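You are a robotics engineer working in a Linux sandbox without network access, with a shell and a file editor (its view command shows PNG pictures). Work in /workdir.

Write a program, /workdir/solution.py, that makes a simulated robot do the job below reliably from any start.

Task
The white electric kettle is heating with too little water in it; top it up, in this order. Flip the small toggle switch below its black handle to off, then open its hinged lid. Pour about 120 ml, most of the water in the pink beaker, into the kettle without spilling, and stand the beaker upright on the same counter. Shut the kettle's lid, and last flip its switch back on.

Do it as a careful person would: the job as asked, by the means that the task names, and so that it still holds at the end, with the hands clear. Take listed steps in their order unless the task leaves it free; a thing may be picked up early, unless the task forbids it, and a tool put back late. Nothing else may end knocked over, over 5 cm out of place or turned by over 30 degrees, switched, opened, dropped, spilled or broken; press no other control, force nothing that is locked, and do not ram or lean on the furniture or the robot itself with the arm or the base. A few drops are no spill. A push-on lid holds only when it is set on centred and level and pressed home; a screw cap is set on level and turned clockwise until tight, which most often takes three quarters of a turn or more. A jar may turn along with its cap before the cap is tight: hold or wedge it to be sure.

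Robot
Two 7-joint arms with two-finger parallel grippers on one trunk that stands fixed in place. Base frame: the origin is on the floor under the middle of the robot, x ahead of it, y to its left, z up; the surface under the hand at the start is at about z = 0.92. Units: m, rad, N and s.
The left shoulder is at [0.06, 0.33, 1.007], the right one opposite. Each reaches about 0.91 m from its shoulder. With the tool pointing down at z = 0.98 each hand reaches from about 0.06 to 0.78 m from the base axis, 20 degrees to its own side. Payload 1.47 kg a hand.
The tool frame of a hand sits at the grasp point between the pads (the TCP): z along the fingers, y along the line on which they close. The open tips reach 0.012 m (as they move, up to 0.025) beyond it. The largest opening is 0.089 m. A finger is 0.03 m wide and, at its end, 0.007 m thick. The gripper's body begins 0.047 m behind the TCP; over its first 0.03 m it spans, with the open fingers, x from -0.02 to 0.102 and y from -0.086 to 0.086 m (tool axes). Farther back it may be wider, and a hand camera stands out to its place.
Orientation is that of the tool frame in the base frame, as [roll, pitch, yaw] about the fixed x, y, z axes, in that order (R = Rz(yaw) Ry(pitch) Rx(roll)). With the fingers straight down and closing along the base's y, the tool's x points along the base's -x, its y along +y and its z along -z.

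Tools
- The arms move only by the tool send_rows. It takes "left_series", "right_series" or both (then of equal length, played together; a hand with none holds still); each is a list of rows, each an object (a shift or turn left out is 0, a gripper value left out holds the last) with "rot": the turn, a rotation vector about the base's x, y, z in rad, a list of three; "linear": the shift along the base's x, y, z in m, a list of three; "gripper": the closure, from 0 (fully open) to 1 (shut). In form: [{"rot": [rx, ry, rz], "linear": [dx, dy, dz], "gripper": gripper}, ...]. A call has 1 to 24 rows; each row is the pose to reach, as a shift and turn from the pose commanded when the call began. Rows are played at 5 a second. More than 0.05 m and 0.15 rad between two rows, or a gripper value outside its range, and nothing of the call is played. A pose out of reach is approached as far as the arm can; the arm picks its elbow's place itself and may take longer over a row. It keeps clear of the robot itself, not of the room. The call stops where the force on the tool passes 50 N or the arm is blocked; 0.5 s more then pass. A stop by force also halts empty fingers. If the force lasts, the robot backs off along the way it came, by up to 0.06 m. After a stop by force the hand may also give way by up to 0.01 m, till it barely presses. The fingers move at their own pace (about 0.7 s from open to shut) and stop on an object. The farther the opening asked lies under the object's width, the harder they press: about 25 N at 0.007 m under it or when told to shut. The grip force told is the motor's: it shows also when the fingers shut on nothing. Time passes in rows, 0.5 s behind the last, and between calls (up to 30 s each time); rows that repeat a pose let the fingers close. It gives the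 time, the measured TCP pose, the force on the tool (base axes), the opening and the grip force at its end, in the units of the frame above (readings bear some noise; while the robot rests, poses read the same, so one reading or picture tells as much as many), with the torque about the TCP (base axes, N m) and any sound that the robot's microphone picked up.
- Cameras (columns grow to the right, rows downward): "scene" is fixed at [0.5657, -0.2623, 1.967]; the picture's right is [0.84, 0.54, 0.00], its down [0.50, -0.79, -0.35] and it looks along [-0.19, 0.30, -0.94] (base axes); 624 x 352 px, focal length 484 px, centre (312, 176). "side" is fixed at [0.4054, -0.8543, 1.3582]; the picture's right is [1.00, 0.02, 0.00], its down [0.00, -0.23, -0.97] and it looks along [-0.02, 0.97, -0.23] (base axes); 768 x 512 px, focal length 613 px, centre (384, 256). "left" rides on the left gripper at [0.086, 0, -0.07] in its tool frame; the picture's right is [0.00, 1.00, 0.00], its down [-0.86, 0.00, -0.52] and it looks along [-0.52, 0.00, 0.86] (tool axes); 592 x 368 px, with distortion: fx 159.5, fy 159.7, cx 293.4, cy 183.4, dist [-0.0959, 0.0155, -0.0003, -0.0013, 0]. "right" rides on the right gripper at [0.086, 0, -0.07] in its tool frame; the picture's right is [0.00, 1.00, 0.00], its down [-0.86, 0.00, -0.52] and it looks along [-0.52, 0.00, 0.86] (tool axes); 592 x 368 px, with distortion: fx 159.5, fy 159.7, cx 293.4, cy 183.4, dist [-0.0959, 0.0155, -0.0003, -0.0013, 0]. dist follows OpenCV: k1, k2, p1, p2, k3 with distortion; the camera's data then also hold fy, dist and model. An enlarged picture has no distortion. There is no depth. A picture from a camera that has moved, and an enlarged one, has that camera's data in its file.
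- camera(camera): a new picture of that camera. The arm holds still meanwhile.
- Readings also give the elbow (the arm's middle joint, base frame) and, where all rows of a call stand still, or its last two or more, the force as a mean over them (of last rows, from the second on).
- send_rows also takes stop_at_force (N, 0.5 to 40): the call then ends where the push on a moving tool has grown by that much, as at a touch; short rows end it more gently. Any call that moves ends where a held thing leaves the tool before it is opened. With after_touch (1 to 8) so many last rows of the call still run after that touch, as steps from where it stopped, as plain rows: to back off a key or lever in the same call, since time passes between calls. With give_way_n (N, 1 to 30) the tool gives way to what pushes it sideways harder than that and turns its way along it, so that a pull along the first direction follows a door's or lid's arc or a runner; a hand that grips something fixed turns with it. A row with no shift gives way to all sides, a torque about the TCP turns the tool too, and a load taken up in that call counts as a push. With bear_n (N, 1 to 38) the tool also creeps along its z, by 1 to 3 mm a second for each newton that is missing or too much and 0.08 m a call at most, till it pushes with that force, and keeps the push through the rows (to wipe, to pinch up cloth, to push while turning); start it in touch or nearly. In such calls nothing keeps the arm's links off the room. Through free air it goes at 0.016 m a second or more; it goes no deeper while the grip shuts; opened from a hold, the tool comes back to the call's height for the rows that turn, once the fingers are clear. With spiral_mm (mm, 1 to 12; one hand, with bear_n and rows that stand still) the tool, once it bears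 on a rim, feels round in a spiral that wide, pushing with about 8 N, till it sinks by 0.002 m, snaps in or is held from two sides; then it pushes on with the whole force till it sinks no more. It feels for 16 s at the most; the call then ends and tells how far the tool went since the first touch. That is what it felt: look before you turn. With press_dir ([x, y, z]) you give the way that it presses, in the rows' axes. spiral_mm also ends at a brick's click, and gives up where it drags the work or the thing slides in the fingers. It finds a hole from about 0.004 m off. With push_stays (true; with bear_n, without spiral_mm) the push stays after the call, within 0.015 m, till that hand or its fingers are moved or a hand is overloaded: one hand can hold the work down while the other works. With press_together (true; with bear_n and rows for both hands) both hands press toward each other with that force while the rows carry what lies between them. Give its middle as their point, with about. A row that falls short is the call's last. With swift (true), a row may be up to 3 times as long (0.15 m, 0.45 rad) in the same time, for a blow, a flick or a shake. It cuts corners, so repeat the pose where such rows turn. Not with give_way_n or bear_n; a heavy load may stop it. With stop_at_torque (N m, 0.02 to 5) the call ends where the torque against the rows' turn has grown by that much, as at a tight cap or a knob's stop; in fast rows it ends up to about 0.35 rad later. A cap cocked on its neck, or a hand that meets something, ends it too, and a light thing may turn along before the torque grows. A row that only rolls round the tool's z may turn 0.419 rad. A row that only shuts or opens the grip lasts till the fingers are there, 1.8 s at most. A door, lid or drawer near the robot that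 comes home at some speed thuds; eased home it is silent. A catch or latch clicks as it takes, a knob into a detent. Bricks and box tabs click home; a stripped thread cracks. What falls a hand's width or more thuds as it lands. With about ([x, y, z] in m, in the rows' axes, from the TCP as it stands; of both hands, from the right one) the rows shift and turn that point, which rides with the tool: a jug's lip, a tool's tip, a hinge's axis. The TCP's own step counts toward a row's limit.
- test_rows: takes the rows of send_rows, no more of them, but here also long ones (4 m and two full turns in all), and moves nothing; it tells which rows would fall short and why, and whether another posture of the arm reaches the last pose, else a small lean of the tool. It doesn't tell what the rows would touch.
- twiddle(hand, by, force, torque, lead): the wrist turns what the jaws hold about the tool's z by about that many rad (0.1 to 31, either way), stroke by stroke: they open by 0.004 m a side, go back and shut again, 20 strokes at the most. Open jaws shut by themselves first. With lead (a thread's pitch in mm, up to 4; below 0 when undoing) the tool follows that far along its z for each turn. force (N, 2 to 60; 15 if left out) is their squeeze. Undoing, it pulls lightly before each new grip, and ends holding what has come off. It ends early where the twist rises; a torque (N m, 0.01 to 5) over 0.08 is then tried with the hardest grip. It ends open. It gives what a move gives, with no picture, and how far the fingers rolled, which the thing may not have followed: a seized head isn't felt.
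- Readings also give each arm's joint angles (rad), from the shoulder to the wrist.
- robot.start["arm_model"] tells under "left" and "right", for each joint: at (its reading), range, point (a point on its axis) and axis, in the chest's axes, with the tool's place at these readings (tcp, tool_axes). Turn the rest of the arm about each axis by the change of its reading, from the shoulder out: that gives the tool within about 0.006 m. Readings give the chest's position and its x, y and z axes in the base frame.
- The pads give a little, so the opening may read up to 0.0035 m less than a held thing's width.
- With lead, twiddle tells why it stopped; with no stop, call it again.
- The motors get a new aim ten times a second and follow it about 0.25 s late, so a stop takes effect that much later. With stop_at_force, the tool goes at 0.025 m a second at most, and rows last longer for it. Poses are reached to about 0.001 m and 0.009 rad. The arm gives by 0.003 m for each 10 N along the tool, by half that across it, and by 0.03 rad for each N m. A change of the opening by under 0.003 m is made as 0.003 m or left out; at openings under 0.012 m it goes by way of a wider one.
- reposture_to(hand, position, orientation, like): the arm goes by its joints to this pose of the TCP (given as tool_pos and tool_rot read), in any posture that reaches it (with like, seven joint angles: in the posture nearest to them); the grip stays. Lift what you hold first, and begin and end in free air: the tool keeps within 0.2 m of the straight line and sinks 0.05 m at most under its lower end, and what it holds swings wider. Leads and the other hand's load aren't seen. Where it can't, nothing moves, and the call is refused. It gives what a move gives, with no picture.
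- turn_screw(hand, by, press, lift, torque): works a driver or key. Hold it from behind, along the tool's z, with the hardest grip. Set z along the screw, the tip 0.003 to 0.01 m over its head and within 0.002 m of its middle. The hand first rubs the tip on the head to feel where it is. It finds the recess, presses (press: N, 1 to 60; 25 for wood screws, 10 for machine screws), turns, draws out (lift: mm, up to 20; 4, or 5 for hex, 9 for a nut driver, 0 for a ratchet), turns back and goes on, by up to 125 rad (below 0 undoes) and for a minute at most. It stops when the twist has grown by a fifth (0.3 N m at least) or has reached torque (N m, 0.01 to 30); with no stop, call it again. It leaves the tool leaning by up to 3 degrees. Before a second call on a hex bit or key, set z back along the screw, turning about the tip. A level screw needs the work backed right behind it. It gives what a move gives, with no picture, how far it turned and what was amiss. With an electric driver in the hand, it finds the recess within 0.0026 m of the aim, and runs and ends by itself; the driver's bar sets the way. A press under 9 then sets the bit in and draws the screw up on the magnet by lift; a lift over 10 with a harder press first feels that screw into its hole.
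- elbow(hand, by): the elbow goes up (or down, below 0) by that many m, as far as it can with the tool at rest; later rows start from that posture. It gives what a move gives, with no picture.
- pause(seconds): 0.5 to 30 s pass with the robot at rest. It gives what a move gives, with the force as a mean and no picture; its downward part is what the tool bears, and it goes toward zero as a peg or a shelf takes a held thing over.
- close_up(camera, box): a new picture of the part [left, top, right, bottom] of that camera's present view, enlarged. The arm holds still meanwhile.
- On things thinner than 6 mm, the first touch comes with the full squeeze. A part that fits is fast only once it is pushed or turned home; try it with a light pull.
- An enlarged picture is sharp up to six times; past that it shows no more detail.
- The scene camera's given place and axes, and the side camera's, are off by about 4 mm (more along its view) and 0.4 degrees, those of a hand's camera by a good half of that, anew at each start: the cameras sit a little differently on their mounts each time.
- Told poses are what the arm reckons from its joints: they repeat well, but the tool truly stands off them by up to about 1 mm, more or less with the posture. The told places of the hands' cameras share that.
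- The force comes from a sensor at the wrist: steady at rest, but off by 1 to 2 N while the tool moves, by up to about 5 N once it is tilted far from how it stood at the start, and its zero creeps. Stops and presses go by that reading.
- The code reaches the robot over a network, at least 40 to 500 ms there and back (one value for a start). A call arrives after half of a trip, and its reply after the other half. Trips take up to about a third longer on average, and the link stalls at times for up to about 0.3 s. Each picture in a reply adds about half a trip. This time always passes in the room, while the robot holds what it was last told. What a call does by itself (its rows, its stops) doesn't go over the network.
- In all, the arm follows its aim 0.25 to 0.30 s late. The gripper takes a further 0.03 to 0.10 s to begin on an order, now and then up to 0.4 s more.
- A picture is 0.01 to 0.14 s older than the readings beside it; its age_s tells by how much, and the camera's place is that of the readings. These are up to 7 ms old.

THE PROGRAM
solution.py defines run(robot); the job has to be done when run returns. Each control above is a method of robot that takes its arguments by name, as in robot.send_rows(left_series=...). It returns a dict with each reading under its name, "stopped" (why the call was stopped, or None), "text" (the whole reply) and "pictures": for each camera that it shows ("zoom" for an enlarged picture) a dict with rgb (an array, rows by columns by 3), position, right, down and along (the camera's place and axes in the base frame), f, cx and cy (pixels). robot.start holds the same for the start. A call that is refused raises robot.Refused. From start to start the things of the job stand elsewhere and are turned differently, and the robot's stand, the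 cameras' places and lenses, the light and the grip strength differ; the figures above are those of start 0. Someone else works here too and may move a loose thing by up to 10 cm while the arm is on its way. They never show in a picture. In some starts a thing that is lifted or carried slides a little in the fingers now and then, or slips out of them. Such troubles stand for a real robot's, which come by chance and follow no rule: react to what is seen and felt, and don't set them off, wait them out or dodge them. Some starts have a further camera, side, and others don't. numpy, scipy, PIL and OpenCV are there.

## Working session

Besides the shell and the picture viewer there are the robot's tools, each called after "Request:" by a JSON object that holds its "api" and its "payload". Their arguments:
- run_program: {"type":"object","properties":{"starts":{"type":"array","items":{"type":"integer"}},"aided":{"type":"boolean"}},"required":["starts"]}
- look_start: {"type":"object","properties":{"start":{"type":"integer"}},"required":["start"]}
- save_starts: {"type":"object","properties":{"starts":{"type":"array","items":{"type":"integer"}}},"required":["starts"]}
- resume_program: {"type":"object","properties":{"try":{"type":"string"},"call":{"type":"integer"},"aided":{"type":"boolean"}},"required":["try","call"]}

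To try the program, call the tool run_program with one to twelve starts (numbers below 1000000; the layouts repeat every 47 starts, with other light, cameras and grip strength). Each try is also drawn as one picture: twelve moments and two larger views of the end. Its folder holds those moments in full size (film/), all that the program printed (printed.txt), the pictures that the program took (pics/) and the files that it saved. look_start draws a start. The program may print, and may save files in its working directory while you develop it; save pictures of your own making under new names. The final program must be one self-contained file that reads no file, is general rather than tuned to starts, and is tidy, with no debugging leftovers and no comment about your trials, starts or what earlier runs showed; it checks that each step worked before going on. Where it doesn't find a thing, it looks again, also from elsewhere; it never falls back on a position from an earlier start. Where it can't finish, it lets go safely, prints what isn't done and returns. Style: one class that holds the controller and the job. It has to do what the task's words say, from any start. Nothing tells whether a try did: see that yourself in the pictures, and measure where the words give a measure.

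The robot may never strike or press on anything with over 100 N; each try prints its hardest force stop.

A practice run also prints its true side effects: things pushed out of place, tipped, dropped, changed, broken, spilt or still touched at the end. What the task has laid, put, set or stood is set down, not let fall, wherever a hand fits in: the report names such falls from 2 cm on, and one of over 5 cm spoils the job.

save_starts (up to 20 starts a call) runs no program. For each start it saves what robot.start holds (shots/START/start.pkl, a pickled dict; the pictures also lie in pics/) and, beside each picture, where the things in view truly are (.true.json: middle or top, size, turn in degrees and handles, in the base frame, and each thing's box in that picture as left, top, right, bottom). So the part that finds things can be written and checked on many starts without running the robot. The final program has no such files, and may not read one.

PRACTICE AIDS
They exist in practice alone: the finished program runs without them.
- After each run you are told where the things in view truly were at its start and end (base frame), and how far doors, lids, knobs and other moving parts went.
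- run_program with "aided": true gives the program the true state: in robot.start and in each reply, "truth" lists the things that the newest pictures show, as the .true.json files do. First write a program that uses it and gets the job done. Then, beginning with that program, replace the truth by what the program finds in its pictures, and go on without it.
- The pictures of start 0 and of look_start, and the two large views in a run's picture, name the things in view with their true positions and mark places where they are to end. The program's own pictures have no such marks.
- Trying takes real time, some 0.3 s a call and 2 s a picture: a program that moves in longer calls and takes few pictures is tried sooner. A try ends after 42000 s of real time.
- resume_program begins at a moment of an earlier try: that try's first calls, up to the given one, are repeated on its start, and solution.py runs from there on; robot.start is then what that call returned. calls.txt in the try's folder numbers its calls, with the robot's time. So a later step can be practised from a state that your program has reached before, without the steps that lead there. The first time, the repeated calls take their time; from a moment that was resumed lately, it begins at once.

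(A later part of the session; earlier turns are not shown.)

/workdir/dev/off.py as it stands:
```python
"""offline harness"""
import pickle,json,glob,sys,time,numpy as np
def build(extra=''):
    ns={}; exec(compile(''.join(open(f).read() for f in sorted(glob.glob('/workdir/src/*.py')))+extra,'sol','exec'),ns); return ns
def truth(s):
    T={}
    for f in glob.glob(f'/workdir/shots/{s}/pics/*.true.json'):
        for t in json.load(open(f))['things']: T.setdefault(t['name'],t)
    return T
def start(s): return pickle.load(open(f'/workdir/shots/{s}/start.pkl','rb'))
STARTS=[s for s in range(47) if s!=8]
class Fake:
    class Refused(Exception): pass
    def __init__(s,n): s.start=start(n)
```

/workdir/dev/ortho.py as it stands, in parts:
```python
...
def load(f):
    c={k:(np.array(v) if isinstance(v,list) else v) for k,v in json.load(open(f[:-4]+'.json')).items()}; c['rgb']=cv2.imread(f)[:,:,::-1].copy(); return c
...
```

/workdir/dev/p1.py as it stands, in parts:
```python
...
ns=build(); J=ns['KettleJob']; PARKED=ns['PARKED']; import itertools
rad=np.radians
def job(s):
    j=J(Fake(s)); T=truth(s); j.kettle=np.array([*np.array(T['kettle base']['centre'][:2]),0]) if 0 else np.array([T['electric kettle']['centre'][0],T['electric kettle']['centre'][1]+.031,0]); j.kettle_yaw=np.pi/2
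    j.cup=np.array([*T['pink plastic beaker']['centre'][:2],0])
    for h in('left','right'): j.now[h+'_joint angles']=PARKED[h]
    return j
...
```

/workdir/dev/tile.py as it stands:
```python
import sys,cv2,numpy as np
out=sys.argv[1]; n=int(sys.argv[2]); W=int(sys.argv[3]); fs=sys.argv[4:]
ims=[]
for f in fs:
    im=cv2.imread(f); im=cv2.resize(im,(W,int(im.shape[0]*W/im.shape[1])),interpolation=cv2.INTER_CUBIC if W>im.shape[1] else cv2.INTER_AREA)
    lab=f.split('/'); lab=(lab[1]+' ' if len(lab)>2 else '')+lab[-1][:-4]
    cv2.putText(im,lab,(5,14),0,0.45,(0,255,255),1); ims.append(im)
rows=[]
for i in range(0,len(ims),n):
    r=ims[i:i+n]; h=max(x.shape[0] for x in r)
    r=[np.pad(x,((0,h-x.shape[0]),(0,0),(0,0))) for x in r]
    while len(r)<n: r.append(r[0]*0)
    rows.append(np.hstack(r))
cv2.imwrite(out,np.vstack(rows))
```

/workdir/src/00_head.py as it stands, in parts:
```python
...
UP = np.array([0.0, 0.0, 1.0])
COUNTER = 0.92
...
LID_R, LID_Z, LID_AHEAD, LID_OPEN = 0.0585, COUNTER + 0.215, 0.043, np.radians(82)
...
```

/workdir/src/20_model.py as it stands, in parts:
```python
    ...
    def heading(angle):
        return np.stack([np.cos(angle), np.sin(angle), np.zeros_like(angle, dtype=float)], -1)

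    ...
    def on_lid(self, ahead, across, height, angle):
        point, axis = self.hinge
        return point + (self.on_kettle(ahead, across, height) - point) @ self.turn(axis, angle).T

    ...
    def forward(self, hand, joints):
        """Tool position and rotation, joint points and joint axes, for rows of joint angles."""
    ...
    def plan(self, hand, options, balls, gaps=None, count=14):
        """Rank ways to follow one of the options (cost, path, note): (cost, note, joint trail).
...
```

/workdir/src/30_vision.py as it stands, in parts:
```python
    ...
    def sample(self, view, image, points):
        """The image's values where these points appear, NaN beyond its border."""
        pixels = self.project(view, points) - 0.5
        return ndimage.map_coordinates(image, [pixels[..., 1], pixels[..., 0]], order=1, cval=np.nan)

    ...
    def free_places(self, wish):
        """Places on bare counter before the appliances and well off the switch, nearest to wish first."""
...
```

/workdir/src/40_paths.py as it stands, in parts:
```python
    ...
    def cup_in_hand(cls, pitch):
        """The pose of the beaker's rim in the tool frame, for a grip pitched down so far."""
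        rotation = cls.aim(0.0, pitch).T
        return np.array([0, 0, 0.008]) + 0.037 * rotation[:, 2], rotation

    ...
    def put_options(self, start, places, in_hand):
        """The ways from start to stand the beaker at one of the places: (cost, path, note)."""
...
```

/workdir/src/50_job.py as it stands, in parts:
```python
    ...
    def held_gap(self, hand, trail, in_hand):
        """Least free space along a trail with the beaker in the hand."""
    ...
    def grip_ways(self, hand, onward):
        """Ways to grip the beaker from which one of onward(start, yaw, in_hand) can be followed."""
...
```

Request:
{"api": "run_program", "payload": {"starts": [0], "aided": true}}

```text
start 0: the program ran to its end; ended at 170 s after 92 calls; force stops 0; side effects: none; picture: runs/015_start0/film.png
truly, at the start (base frame, m): electric kettle switch middle [0.564, 0.013, 0.949], turned to 14.0 degrees (shut 0.0, open 14.0); electric kettle lid middle [0.661, 0.065, 1.135], turned to -0.0 degrees (shut 0.0, open 82.0); pink plastic beaker middle [0.362, -0.225, 0.968], turned -80.0 degrees; electric kettle middle [0.66, 0.037, 1.034], turned -90.0 degrees; street counter top [0.4, 0.2, 0.92], turned 90.0 degrees; bread roll middle [0.396, 0.168, 0.944]; bread roll middle [0.401, 0.095, 0.944]; enamel plate middle [0.4, 0.13, 0.929], turned 90.0 degrees
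truly, at the end (base frame, m): electric kettle switch middle [0.565, 0.011, 0.958], turned to 0.0 degrees (shut 0.0, open 14.0); electric kettle lid middle [0.662, 0.015, 1.192], turned to 81.8 degrees (shut 0.0, open 82.0); pink plastic beaker middle [0.365, -0.264, 0.968], turned -84.0 degrees; electric kettle middle [0.661, 0.036, 1.034], turned -89.0 degrees; street counter top [0.4, 0.2, 0.92], turned 90.0 degrees
truly, parts that move: electric kettle switch turns from 0 (shut) to 14 (open) degrees: 14 at the start, -0 to 14 on the way, 0 at the end; electric kettle lid turns from 0 (shut) to 82 (open) degrees: -0 at the start, -0 to 81.8 on the way, 81.8 at the end; lowest louvre of the street window turns from 0 (shut) to 70 (open) degrees: 35 at the start, 35 to 35 on the way, 35 at the end; second louvre of the street window turns from 0 (shut) to 70 (open) degrees: 35 at the start, 35 to 35 on the way, 35 at the end; sandwich press switch turns from -7 (shut) to 7 (open) degrees: -7 at the start, -7 to -7 on the way, -7 at the end; third street counter drawer slides from 0 (shut) to 370 (open) mm: 0 at the start, 0 to 0 on the way, 0 at the end; coffee maker switch turns from 0 (shut) to 44 (open) degrees: -0 at the start, -0 to -0 on the way, -0 at the end; sandwich press lid turns from 0 (shut) to 100 (open) degrees: -0 at the start, -0 to -0 on the way, -0 at the end
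 -0.0 cup [0.362, -0.225, 0.968] 0
true stands [[0.2106261]] -0.0
DBG read [ 0.6602  0.0685 -0.0006  1.58  ] [0.65 0.9  0.73 0.33 0.63] stands 0.0 glow 87 0.07
40 r felt t 65.8 [0.6494, 0.0813, 1.1688] F [0.1, 0.2, 0.1] w 0.0448 0.0 K [0.66, 0.036] -90.0 0 lid -0.0 sw 0.0 cup [0.362, -0.225, 0.968] 0
45 l bears t 77.2 [0.6479, 0.1566, 1.1488] F [-1.3, 2.2, 17.5] w 0.0 16.7 K [0.66, 0.036] -90.0 0 lid -0.0 sw 0.0 cup [0.362, -0.225, 0.968] 0
46 r pinched t 79.0 [0.649, 0.0806, 1.1683] F [-1.4, -1.5, -0.1] w 0.0236 24.6 K [0.66, 0.036] -90.0 0 lid 0.0 sw 0.0 cup [0.362, -0.225, 0.968] 0
47 r swung t 82.9 [0.6495, 0.0612, 1.1962] F [1.7, -1.3, 2.4] w 0.0236 25.2 K [0.661, 0.036] -89.0 0 lid 22.5 sw 0.0 cup [0.362, -0.225, 0.968] 0
DBG missed left 0.0198 [ 0.0003 -0.0002 -0.017 ]
51 r swung t 91.2 [0.65, -0.0126, 1.2144] F [-1.0, 2.5, 1.8] w 0.0236 24.8 K [0.661, 0.036] -89.0 0 lid 77.9 sw 0.0 cup [0.362, -0.225, 0.968] 0
true stands [[0.44500402]] 81.8
DBG read [ 0.6605  0.0684 -0.004   1.581 ] [0.89 0.74 0.67] stands 1.0 glow 79 0.06
70 l pinched t 122.4 [0.3619, -0.2162, 0.9823] F [-0.8, 1.9, -0.1] w 0.068 24.9 K [0.661, 0.036] -89.0 0 lid 81.8 sw 0.0 cup [0.362, -0.226, 0.968] 0
DBG held [ 0.0287 -0.0003 -0.0047] [ 0.914  0.002 -0.405] 153.75079469307477 0.04150244114197995
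DBG pour [-81.20317233 -74.41271826 -60.        ] (np.float64(0.8220177298137116), np.float64(0.012299637935264793))
DBG held [ 0.0299 -0.0004 -0.0043] [ 0.916  0.004 -0.4  ] 145.99104513881073 0.06411026675198735
DBG held [ 0.0294 -0.0004 -0.0035] [ 0.916  0.003 -0.402] 155.17518410733635 0.03944120973539434
80 l poured t 145.4 [0.6907, 0.1212, 1.216] F [-1.1, 2.6, -0.5] w 0.0677 24.6 K [0.661, 0.036] -89.0 0 lid 81.8 sw 0.0 cup [0.693, 0.113, 1.201] 0
DBG held [ 0.0297 -0.0003 -0.0042] [ 0.915  0.005 -0.403] 32.393651060844995 0.059759325682732324
DBG poured 155.17518410733635 32.393651060844995 122.78153304649135
DBG held [ 0.0302  0.0003 -0.0038] [ 0.919 -0.002 -0.393] 38.694130779567985 0.035592451465436006
87 STOP send_rows stopped in row 14 (left hand): the force on the tool changed by as much as was asked; the commanded pose now lies on the row's line, as far along as the tool got
87 l stood t 161.0 [0.3653, -0.2535, 0.9811] F [-0.8, 1.4, 1.1] w 0.0677 23.9 K [0.661, 0.036] -89.0 0 lid 81.8 sw 0.0 cup [0.364, -0.264, 0.968] 1
Stopped because there is no way to a free place for the beaker. Not done: pour the water in and stand the beaker down; shut the lid; switch the kettle on.
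```

```bash
cd /workdir; cat runs/015_start0/printed.txt | cut -c1-200 | head -20; tail -22 runs/015_start0/calls.txt | cut -c1-150; ls runs/015_start0 runs/015_start0/pics | grep -v json
```

```text
true stands [[0.07494742]] -0.0
DBG read [ 0.6587  0.0688 -0.002   1.5773] [0.72 0.9  0.69 0.5  0.51] stands 0.0 glow 259 0.75
true stands [[0.09968778]] -0.0
DBG read [ 0.6599  0.0683 -0.0025  1.5753] [0.7  0.92 0.7  0.43 0.52] stands 0.0 glow 260 0.85
true stands [[0.06402735]] -0.0
DBG read [0.6613 0.0706 0.0044 1.5813] [0.66 0.89 0.81 0.48 0.53] stands 0.0 glow 259 0.82
true stands [[0.13005015]] -0.0
DBG read [0.6587 0.0696 0.0051 1.5783] [0.61 0.91 0.73 0.41 0.5 ] stands 0.0 glow 259 0.75
DBG measured [ 0.6603  0.0688  0.0022 -0.0005 -0.0009 -0.0031  0.0017  0.0034] 90.41539440146985
25 l felt t 36.5 [0.5564, 0.0079, 0.9563] F [0.9, 0.3, 0.3] w 0.0448 0.0 K [0.66, 0.037] -90.0 0 lid -0.0 sw 14.0 cup [0.362, -0.225, 0.968] 0
26 l pinched t 38.3 [0.556, 0.0082, 0.9565] F [-2.0, 2.0, 1.8] w 0.0259 25.1 K [0.66, 0.036] -90.0 0 lid -0.0 sw 14.0 cup [0.362, -0.225, 0.968] 0
27 l flipped t 41.0 [0.5576, 0.0084, 0.9689] F [2.9, 1.4, -3.9] w 0.0259 25.3 K [0.66, 0.036] -90.0 0 lid -0.0 sw -0.0 cup [0.362, -0.225, 0.968] 0
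true stands [[0.2106261]] -0.0
DBG read [ 0.6602  0.0685 -0.0006  1.58  ] [0.65 0.9  0.73 0.33 0.63] stands 0.0 glow 87 0.07
40 r felt t 65.8 [0.6494, 0.0813, 1.1688] F [0.1, 0.2, 0.1] w 0.0448 0.0 K [0.66, 0.036] -90.0 0 lid -0.0 sw 0.0 cup [0.362, -0.225, 0.968] 0
45 l bears t 77.2 [0.6479, 0.1566, 1.1488] F [-1.3, 2.2, 17.5] w 0.0 16.7 K [0.66, 0.036] -90.0 0 lid -0.0 sw 0.0 cup [0.362, -0.225, 0.968] 0
46 r pinched t 79.0 [0.649, 0.0806, 1.1683] F [-1.4, -1.5, -0.1] w 0.0236 24.6 K [0.66, 0.036] -90.0 0 lid 0.0 sw 0.0 cup [0.362, -0.225, 0.968] 0
47 r swung t 82.9 [0.6495, 0.0612, 1.1962] F [1.7, -1.3, 2.4] w 0.0236 25.2 K [0.661, 0.036] -89.0 0 lid 22.5 sw 0.0 cup [0.362, -0.225, 0.968] 0
DBG missed left 0.0198 [ 0.0003 -0.0002 -0.017 ]
51 r swung t 91.2 [0.65, -0.0126, 1.2144] F [-1.0, 2.5, 1.8] w 0.0236 24.8 K [0.661, 0.036] -89.0 0 lid 77.9 sw 0.0 cup [0.362, -0.225, 0.968] 0
71 124.1 s send_rows
72 124.2 s close_up
73 129.8 s send_rows
74 131.0 s send_rows
75 131.2 s close_up
76 134.1 s send_rows
77 134.2 s close_up
78 135.2 s send_rows
79 140.6 s send_rows
80 145.4 s send_rows
81 145.5 s close_up
82 148.2 s send_rows
83 153.9 s send_rows
84 155.1 s send_rows
85 155.2 s close_up
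86 157.0 s send_rows
87 161.0 s send_rows
88 162.6 s send_rows
89 166.0 s send_rows
90 167.9 s reposture_to
91 169.7 s reposture_to
92 169.8 s camera
runs/015_start0:
calls.txt
film
film.png
kv008.pkl
kv010.pkl
kv013.pkl
kv016.pkl
kv034.pkl
kv058.pkl
pics
printed.txt
solution.py

runs/015_start0/pics:
000_left.png
000_right.png
000_scene.png
000_side.png
007_scene.png
009_zoom.png
011_zoom.png
015_zoom.png
019_zoom.png
021_scene.png
022_scene.png
025_left.png
026_scene.png
040_zoom.png
072_zoom.png
074_scene.png
079_zoom.png
081_zoom.png
084_zoom.png
088_zoom.png
092_zoom.png
094_zoom.png
099_zoom.png
104_zoom.png
113_scene.png
```

View /workdir/runs/015_start0/film.png

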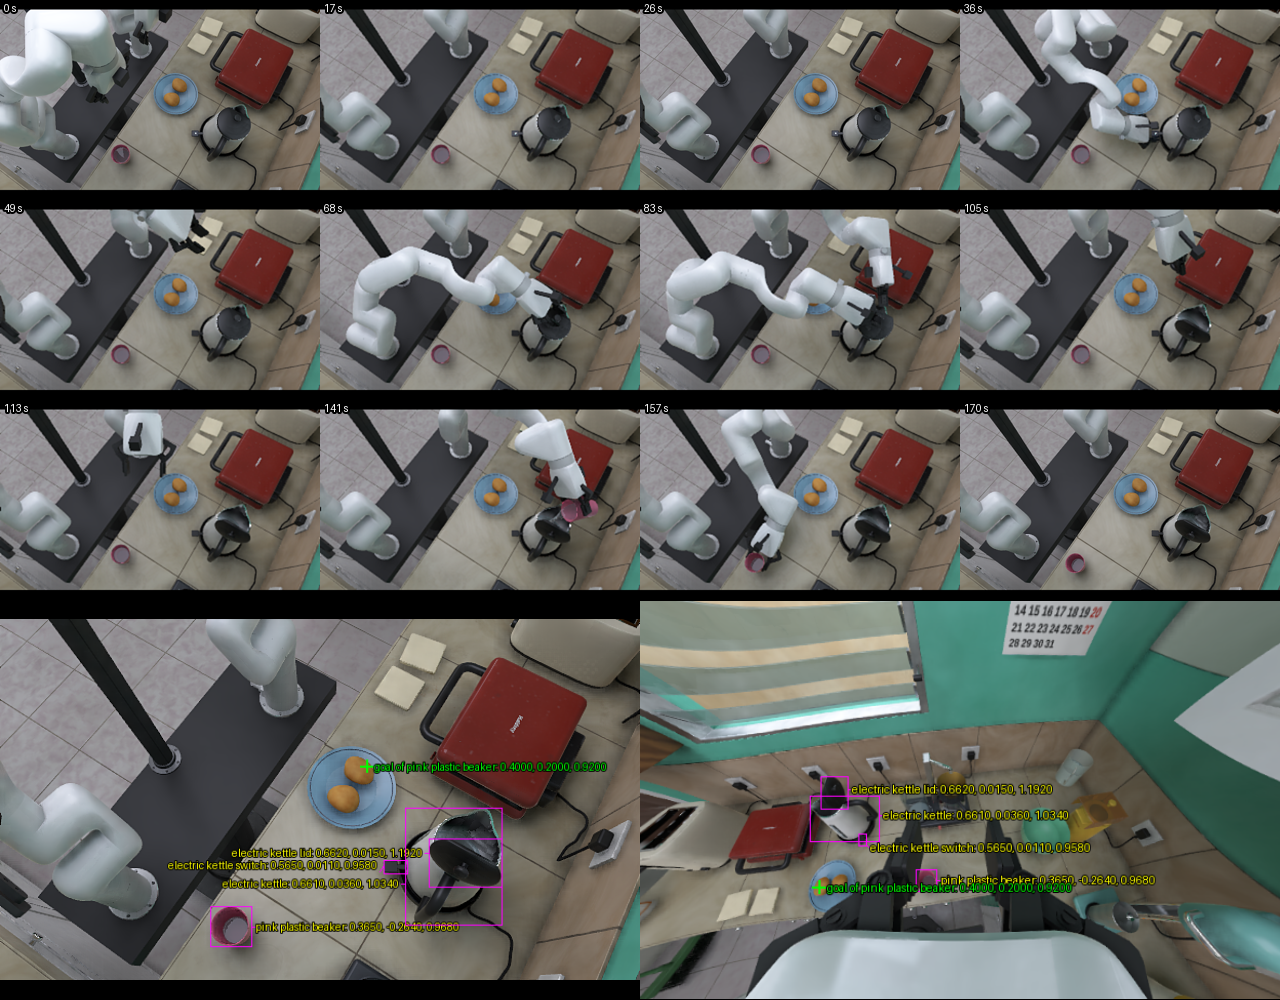

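```bash
cd /workdir; cat dev/p1.py; cat dev/v6.py
```

```text
import sys; sys.path.insert(0,'dev')
from off import *
ns=build(); J=ns['KettleJob']; PARKED=ns['PARKED']; import itertools
rad=np.radians
def job(s):
    j=J(Fake(s)); T=truth(s); j.kettle=np.array([*np.array(T['kettle base']['centre'][:2]),0]) if 0 else np.array([T['electric kettle']['centre'][0],T['electric kettle']['centre'][1]+.031,0]); j.kettle_yaw=np.pi/2
    j.cup=np.array([*T['pink plastic beaker']['centre'][:2],0])
    for h in('left','right'): j.now[h+'_joint angles']=PARKED[h]
    return j
if __name__=='__main__':
  j=job(0); print([j.forward(h,PARKED[h])[0] for h in('left','right')])
  for s in STARTS:
    j=job(s); t=time.time(); out=[]
    for h in('right','left'):
        opts=[(0.5*abs(a)+.3*f,j.switch_off_path((a,p,f)),(a,p,f)) for a in rad([-55,-42,-30,-15,0,15,30,42]) for p,f in[(rad(30),0),(rad(38),0),(rad(70),1),(rad(80),1),(rad(90),1)]]
        j.dbg=[]; w=j.plan(h,opts,j.hand_balls(.045),count=8)
        out.append(f"{h[0]} c{j.dbg[0][0]:.2f} g{j.dbg[0][1]*1e3:.0f} {np.degrees(j.dbg[0][2][:2]).round()}" if j.dbg else 'none')
    print(s,(j.cup-j.kettle)[:2].round(2),out,f'{time.time()-t:.1f}')
import sys; sys.path.insert(0,'dev')
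from p1 import *
from ortho import load
import cv2; np.set_printoptions(suppress=True,linewidth=200); ims=[]
for s in STARTS:
    j=job(s); j.overview=dict(j.now['pictures']['scene'],cast=j.cameras['scene']['cast']); j.overview['cup']=j.cup
    P=j.free_places(j.cup); Q=j.free_places(j.kettle); ims.append(np.uint8(np.clip(j.dbgr*2000+(j.dbgr>0)*40,0,255)))
    t=time.time(); h,w=j.switch_ways(False); t1=time.time()-t; j.lid_angle=rad(82); t=time.time(); g=j.grip_ways('left',j.pour_options)
    print(s,(j.cup-j.kettle)[:2].round(2),len(P),(P[0]-j.kettle)[:2].round(2) if P else None,(Q[0]-j.kettle)[:2].round(2) if Q else None,'sw',h,(round(w[0][0],2),np.degrees(w[0][1][:2]).round()) if w else None,'pour',(round(g[0][0],2),np.degrees([*g[0][1][:2],*g[0][1][2]]).round()) if g else None,round(t1,1),round(time.time()-t,1))
ims+=[ims[0]*0]*2
cv2.imwrite('dev/m.png',np.vstack([np.hstack(ims[i:i+16]) for i in range(0,48,16)]))
```

```bash
cd /workdir; python dev/tile.py /tmp/t.png 3 520 runs/015_start0/pics/{040,072,094,099,104,092}_zoom.png
```

```text
(no output)
```

View /tmp/t.png

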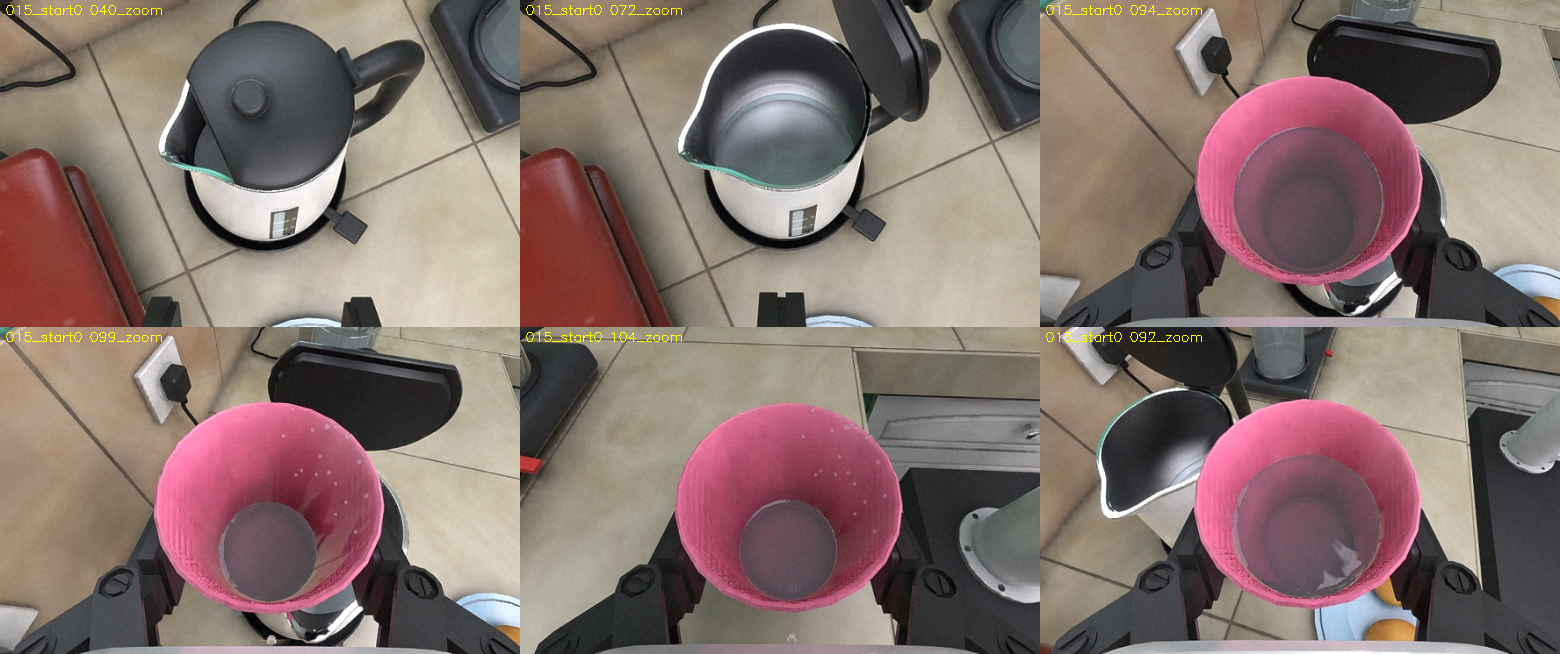

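```bash
cd /workdir; cat > dev/v8.py <<'EOF'
import sys; sys.path.insert(0,'dev')
from p1 import *
np.set_printoptions(suppress=True,linewidth=200)
globals().update({k:v for k,v in ns.items() if k.isupper()})
j=job(0)
for f in sys.argv[1:]:
    d=pickle.load(open(f,'rb')); v=d['view']; j.kettle,j.kettle_yaw=d['kettle'],d['yaw']
    shade=j.shade(v,0.001)
    a,c=np.meshgrid(*[np.arange(-0.048,0.049,0.004)]*2)
    m=(np.hypot(a,c)<0.048)&(a<0.034)
    ring=j.kettle+0.115*j.heading(j.kettle_yaw+np.radians(np.arange(20,160,5)))+COUNTER*UP
    top=np.nanmedian(j.sample(v,shade,ring))
    out=[]
    for ang,mm in((0,m),(LID_OPEN,m&(a>-0.025))):
        s=j.sample(v,shade,j.on_lid(a[mm],c[mm],LID_Z+0*a[mm],ang))-top
        out.append((round(np.isfinite(s).mean(),2),np.nanpercentile(s,[5,25,50,75,90,97]).round(2)))
    print(f[-20:],d['T']['electric kettle lid']['now'],round(np.exp(top)),*out)
EOF
python dev/v8.py runs/015_start0/kv*.pkl
```

```text
015_start0/kv008.pkl -0.0 157 (np.float64(1.0), array([-1.02, -0.74, -0.59, -0.46, -0.38, -0.35])) (np.float64(0.87), array([-1.32, -0.89, -0.54, -0.23, -0.18, -0.08]))
015_start0/kv010.pkl -0.0 158 (np.float64(1.0), array([-1.02, -0.74, -0.59, -0.47, -0.4 , -0.37])) (np.float64(1.0), array([-1.21, -0.77, -0.53, -0.28, -0.22, -0.17]))
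015_start0/kv013.pkl -0.0 157 (np.float64(1.0), array([-1.04, -0.77, -0.63, -0.49, -0.43, -0.41])) (np.float64(0.88), array([-1.43, -0.93, -0.59, -0.33, -0.24, -0.04]))
015_start0/kv016.pkl -0.0 165 (np.float64(1.0), array([-1.06, -0.81, -0.68, -0.54, -0.47, -0.45])) (np.float64(1.0), array([-1.44, -0.93, -0.63, -0.4 , -0.32, -0.24]))
015_start0/kv034.pkl -0.0 171 (np.float64(1.0), array([-0.93, -0.8 , -0.65, -0.52, -0.45, -0.4 ])) (np.float64(0.59), array([-1.14, -0.88, -0.07,  0.04,  0.07,  0.09]))
015_start0/kv058.pkl 81.8 157 (np.float64(1.0), array([-1.27, -1.13, -0.43, -0.07,  0.17,  0.29])) (np.float64(0.59), array([-1.44, -1.03, -0.98, -0.88, -0.5 , -0.33]))
```

```bash
cd /workdir; cat > dev/v9.py <<'EOF'
import sys; sys.path.insert(0,'dev')
from p1 import *
np.set_printoptions(suppress=True,linewidth=200)
for s in (map(int,sys.argv[1:]) if sys.argv[1:] else STARTS):
    j=job(s); j.overview=dict(j.now['pictures']['scene'],cast=j.cameras['scene']['cast']); j.overview['cup']=j.cup
    j.lid_angle=rad(82); g=j.grip_ways('left',j.pour_options)
    if not g: print(s,'no pour'); continue
    _,(yaw,pitch,(py,tw)),trail=g[0]; q=trail[12]; j.now['left_joint angles']=q; j.holder='left'; ih=j.cup_in_hand(pitch)
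    start=j.forward('left',q)[:2]; P=j.free_places(j.cup)+[j.cup]
    opts=list(j.put_options(start,P,ih)); j.dbg=[]
    w=j.plan('left',opts,None,lambda _,t:j.held_gap('left',t[:-2],ih),count=0)
    print(s,(j.cup-j.kettle)[:2].round(2),round(g[0][0],2),np.degrees([yaw,pitch,py,tw]).round(),len(opts),len(j.dbg),len(w),[(round(c,2),round(gp*1e3),(n[0]-j.cup)[:2].round(2).tolist(),round(np.degrees(n[1]))) for c,gp,n,_ in j.dbg[:3]])
EOF
python dev/v9.py 0 1 2 3 4 5 6
```

```text
0 [-0.3  -0.29] 0.76 [-81.  30. -75. -60.] 20 15 5 [(np.float64(0.14), 54, [-0.0, -0.0], -87), (np.float64(0.42), 54, [0.03, 0.02], -83), (np.float64(0.73), 54, [-0.0, 0.04], -85)]
1 [-0.17 -0.15] 0.75 [-60.  25. -75. -60.] 20 20 5 [(np.float64(0.19), 49, [-0.06, -0.08], -74), (np.float64(0.51), 49, [-0.1, -0.05], -75), (np.float64(0.96), 49, [-0.05, -0.12], -76)]
2 [-0.21 -0.23] 0.76 [-72.  30. -75. -60.] 20 15 5 [(np.float64(0.07), 54, [-0.01, -0.0], -78), (np.float64(0.38), 54, [-0.01, -0.04], -80), (np.float64(0.66), 54, [-0.04, 0.02], -79)]
3 [-0.18 -0.22] 0.76 [-65.  30. -75. -60.] 20 15 9 [(np.float64(0.08), 54, [-0.04, -0.02], -75), (np.float64(0.38), 54, [-0.04, -0.06], -77), (np.float64(0.94), 54, [-0.08, 0.0], -76)]
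4 [-0.2  -0.23] 0.79 [-68.  30. -75. -60.] 20 15 10 [(np.float64(0.09), 54, [-0.02, -0.0], -74), (np.float64(0.4), 54, [-0.02, -0.04], -76), (np.float64(0.61), 22, [-0.02, -0.0], -24)]
5 [-0.3  -0.38] 0.81 [-83.  30. -75. -60.] 20 18 6 [(np.float64(0.33), 54, [-0.0, 0.0], -88), (np.float64(0.55), 54, [0.04, 0.0], -85), (np.float64(0.83), 54, [0.02, -0.03], -88)]
6 [-0.25 -0.24] 0.93 [-72.  30. -75. -60.] 20 14 8 [(np.float64(0.2), 54, [-0.0, 0.0], -77), (np.float64(0.38), 54, [0.03, -0.02], -76), (np.float64(0.67), 54, [-0.0, -0.04], -80)]
```

```bash
cd /workdir; cat > solution.py <<'EOF'
import pickle
def run(robot):
    s=dict(robot.start); print({k:v for k,v in s.items() if 'joint' in k or 'tool' in k})
EOF
```

```text
(no output)
```

Request:
{"api": "resume_program", "payload": {"try": "runs/015_start0", "call": 82}}

```text
start 0: the program ran to its end; ended at 148 s after 0 calls; force stops 0; side effects: pink beaker is still touched; picture: runs/016_start0/film.png
truly, at the start (base frame, m): electric kettle switch middle [0.564, 0.013, 0.949], turned to 14.0 degrees (shut 0.0, open 14.0); electric kettle lid middle [0.661, 0.065, 1.135], turned to -0.0 degrees (shut 0.0, open 82.0); pink plastic beaker middle [0.362, -0.225, 0.968], turned -80.0 degrees; electric kettle middle [0.66, 0.037, 1.034], turned -90.0 degrees; street counter top [0.4, 0.2, 0.92], turned 90.0 degrees; bread roll middle [0.396, 0.168, 0.944]; bread roll middle [0.401, 0.095, 0.944]; enamel plate middle [0.4, 0.13, 0.929], turned 90.0 degrees
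truly, at the end (base frame, m): electric kettle switch middle [0.565, 0.011, 0.958], turned to 0.0 degrees (shut 0.0, open 14.0); electric kettle lid middle [0.662, 0.015, 1.192], turned to 81.8 degrees (shut 0.0, open 82.0); pink plastic beaker middle [0.508, 0.136, 1.201], turned -72.0 degrees; electric kettle middle [0.661, 0.036, 1.034], turned -89.0 degrees; street counter top [0.4, 0.2, 0.92], turned 90.0 degrees; bread roll middle [0.396, 0.168, 0.944]; bread roll middle [0.401, 0.095, 0.944]; sandwich press switch middle [0.519, 0.29, 0.948], turned to -7.0 degrees (shut -7.0, open 7.0); enamel plate middle [0.4, 0.13, 0.929], turned 90.0 degrees; kettle base middle [0.66, 0.068, 0.931], turned -90.0 degrees; sandwich press lid middle [0.633, 0.4, 1.013], turned to -0.0 degrees (shut 0.0, open 100.0); sandwich press middle [0.656, 0.4, 0.954], turned -90.0 degrees; sandwich press plug middle [0.881, 0.23, 1.08], turned -90.0 degrees; slice of bread middle [0.365, 0.419, 0.927]
truly, parts that move: electric kettle switch turns from 0 (shut) to 14 (open) degrees: 14 at the start, -0 to 14 on the way, 0 at the end; electric kettle lid turns from 0 (shut) to 82 (open) degrees: -0 at the start, -0 to 81.8 on the way, 81.8 at the end; lowest louvre of the street window turns from 0 (shut) to 70 (open) degrees: 35 at the start, 35 to 35 on the way, 35 at the end; second louvre of the street window turns from 0 (shut) to 70 (open) degrees: 35 at the start, 35 to 35 on the way, 35 at the end; sandwich press switch turns from -7 (shut) to 7 (open) degrees: -7 at the start, -7 to -7 on the way, -7 at the end; third street counter drawer slides from 0 (shut) to 370 (open) mm: 0 at the start, 0 to 0 on the way, 0 at the end; fourth street counter drawer slides from 0 (shut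) to 370 (open) mm: 0 at the start, 0 to 0 on the way, 0 at the end; sandwich press lid turns from 0 (shut) to 100 (open) degrees: -0 at the start, -0 to -0 on the way, -0 at the end
{'left_tool_pos': [0.5067, 0.1449, 1.2149], 'left_tool_rot': [3.122, -1.159, -1.283], 'left_joint angles': [-0.667, -0.349, 0.496, 2.033, 1.333, 1.468, -1.682], 'right_tool_pos': [0.3029, -0.3665, 1.5641], 'right_tool_rot': [3.138, -1.096, -0.145], 'right_joint angles': [-0.15, -0.607, -0.002, 1.164, 0.002, 1.489, -0.003], "left joints allow a turn about the tool's z of": [1.396, -4.712]}
```

```bash
cd /workdir; cat > dev/t.py <<'EOF'
import sys; sys.path.insert(0,'dev')
from p1 import *
np.set_printoptions(suppress=True,linewidth=200,precision=2)
j=job(0); j.overview=dict(j.now['pictures']['scene'],cast=j.cameras['scene']['cast']); j.overview['cup']=j.cup
j.lid_angle=rad(82); g=j.grip_ways('left',j.pour_options); print(g[0][2][[0,2,5,12,16,-1]])
q=np.array([-0.667, -0.349, 0.496, 2.033, 1.333, 1.468, -1.682]); j.now['left_joint angles']=q; j.holder='left'; ih=(np.array([0.0297,-0.0003,-0.0042]),j.cup_in_hand(rad(24))[1])
start=j.forward('left',q)[:2]; P=j.free_places(j.cup)+[j.cup]
opts=list(j.put_options(start,P,ih)); j.dbg=[]
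w=j.plan('left',opts,None,lambda _,t:j.held_gap('left',t[:-2],ih),count=0)
for c,gp,n,t in j.dbg: print(round(c,2),round(gp*1e3),(n[0]-j.cup)[:2],round(np.degrees(n[1])),t[-3],np.round([j.held_gap('left',t[i:i+1],ih)*1e3 for i in range(13)]))
print(j.arms['left']['low'],j.arms['left']['high'])
EOF
python dev/t.py
```

```text
[[ 0.23 -0.24  0.69  2.2   1.43  0.53 -1.54]
 [ 0.31  0.25  0.81  2.03  1.87  0.18 -2.19]
 [ 0.2  -0.05  0.82  1.98  1.15  0.4  -1.29]
 [-0.14 -0.28  0.11  1.98  1.09  1.31 -1.58]
 [-0.08  0.38  0.17  1.23  0.97  1.26 -1.43]
 [ 0.25  0.02  0.06  1.83 -0.46  0.21 -1.32]]
0.66 43 [-0. -0.] -87 [-0.97 -0.44  1.81  2.13  2.05  0.85 -2.02] [81. 81. 81. 85. 93. 91. 93. 94. 95. 96. 79. 43. 51.]
1.09 43 [-0.    0.04] -85 [-0.78 -0.39  1.6   2.25  2.04  0.85 -2.06] [81. 81. 81. 86. 96. 94. 91. 90. 91. 91. 79. 43. 51.]
1.87 43 [0. 0.] -86 [-0.98 -0.44  1.81  2.13  2.04  0.85 -2.02] [81. 81. 81. 85. 93. 90. 94. 94. 95. 96. 79. 43. 51.]
496.93 -31 [-0.    0.04] -60 [-0.57 -1.02  1.5   2.29  2.38  0.67 -1.54] [ 81.  81.  81.  86.  90.  82.  72.  49.  27.  -2. -10. -19. -31.]
2639.41 -41 [0.03 0.02] -58 [-0.73 -0.93  1.6   2.15  2.37  0.59 -1.6 ] [ 81.  81.  81.  81.  86.  86.  81.  56.  29.  -1. -12. -26. -41.]
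2723.04 -41 [ 0.03 -0.02] -60 [-0.83 -0.91  1.71  2.01  2.36  0.55 -1.6 ] [ 81.  81.  81.  80.  84.  87.  83.  58.  30.  -4. -15. -28. -41.]
5119.66 -45 [0. 0.] -61 [-0.66 -0.98  1.58  2.16  2.37  0.63 -1.56] [ 81.  81.  81.  85.  91.  84.  73.  48.  22.  -6. -17. -30. -45.]
5286.44 -45 [-0. -0.] -62 [-0.66 -0.98  1.59  2.16  2.37  0.63 -1.56] [ 81.  81.  81.  85.  90.  83.  73.  48.  22.  -7. -17. -31. -45.]
350750.5 -70 [0.03 0.02] -33 [-0.7  -1.23  1.67  2.04  1.88  0.22 -0.62] [ 81.  81.  81.  81.  85.  67.  31.  -1. -31. -62. -65. -68. -70.]
379756.0 -70 [-0.    0.04] -35 [-0.55 -1.33  1.59  2.18  1.93  0.32 -0.6 ] [ 81.  81.  81.  86.  82.  62.  31.   4. -29. -55. -59. -64. -70.]
1756194.0 -80 [0.03 0.02] -13 [-0.71 -1.61  1.48  1.98  1.19  0.56  0.42] [ 81.  81.  81.  81.  78.  38.  -1. -32. -69. -73. -76. -78. -80.]
5082449.71 -86 [-0.    0.04] -15 [-0.58 -1.65  1.47  2.11  1.25  0.58  0.37] [ 81.  81.  81.  86.  75.  36.   6. -29. -60. -86. -83. -81. -78.]
6962025.06 -88 [0. 0.] -36 [-0.63 -1.28  1.64  2.05  1.88  0.27 -0.58] [ 81.  81.  81.  85.  83.  62.  28.  -1. -38. -71. -76. -81. -88.]
7341867.24 -88 [ 0.03 -0.02] -35 [-0.79 -1.2   1.73  1.92  1.79  0.18 -0.55] [ 81.  81.  81.  80.  85.  67.  30.  -6. -39. -70. -74. -81. -88.]
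7499493.5 -88 [-0. -0.] -37 [-0.63 -1.28  1.64  2.05  1.88  0.27 -0.58] [ 81.  81.  81.  85.  83.  62.  28.  -2. -39. -71. -76. -82. -88.]
8086935.46 -89 [ 0.03 -0.02] -15 [-0.79 -1.61  1.48  1.85  1.16  0.57  0.46] [ 81.  81.  81.  80.  79.  37.  -4. -39. -68. -89. -85. -82. -81.]
25249157.15 -96 [-0. -0.] -17 [-0.65 -1.64  1.47  1.98  1.22  0.58  0.41] [ 81.  81.  81.  85.  76.  35.   2. -37. -74. -94. -95. -95. -96.]
28683983.9 -96 [0. 0.] -16 [-0.65 -1.63  1.47  1.99  1.22  0.58  0.41] [ 81.  81.  81.  85.  76.  35.   2. -37. -73. -94. -95. -96. -96.]
[-2.95 -1.92 -2.95  0.05 -2.95 -1.25 -2.95] [2.95 1.96 2.95 2.66 2.95 2.65 2.95]
```

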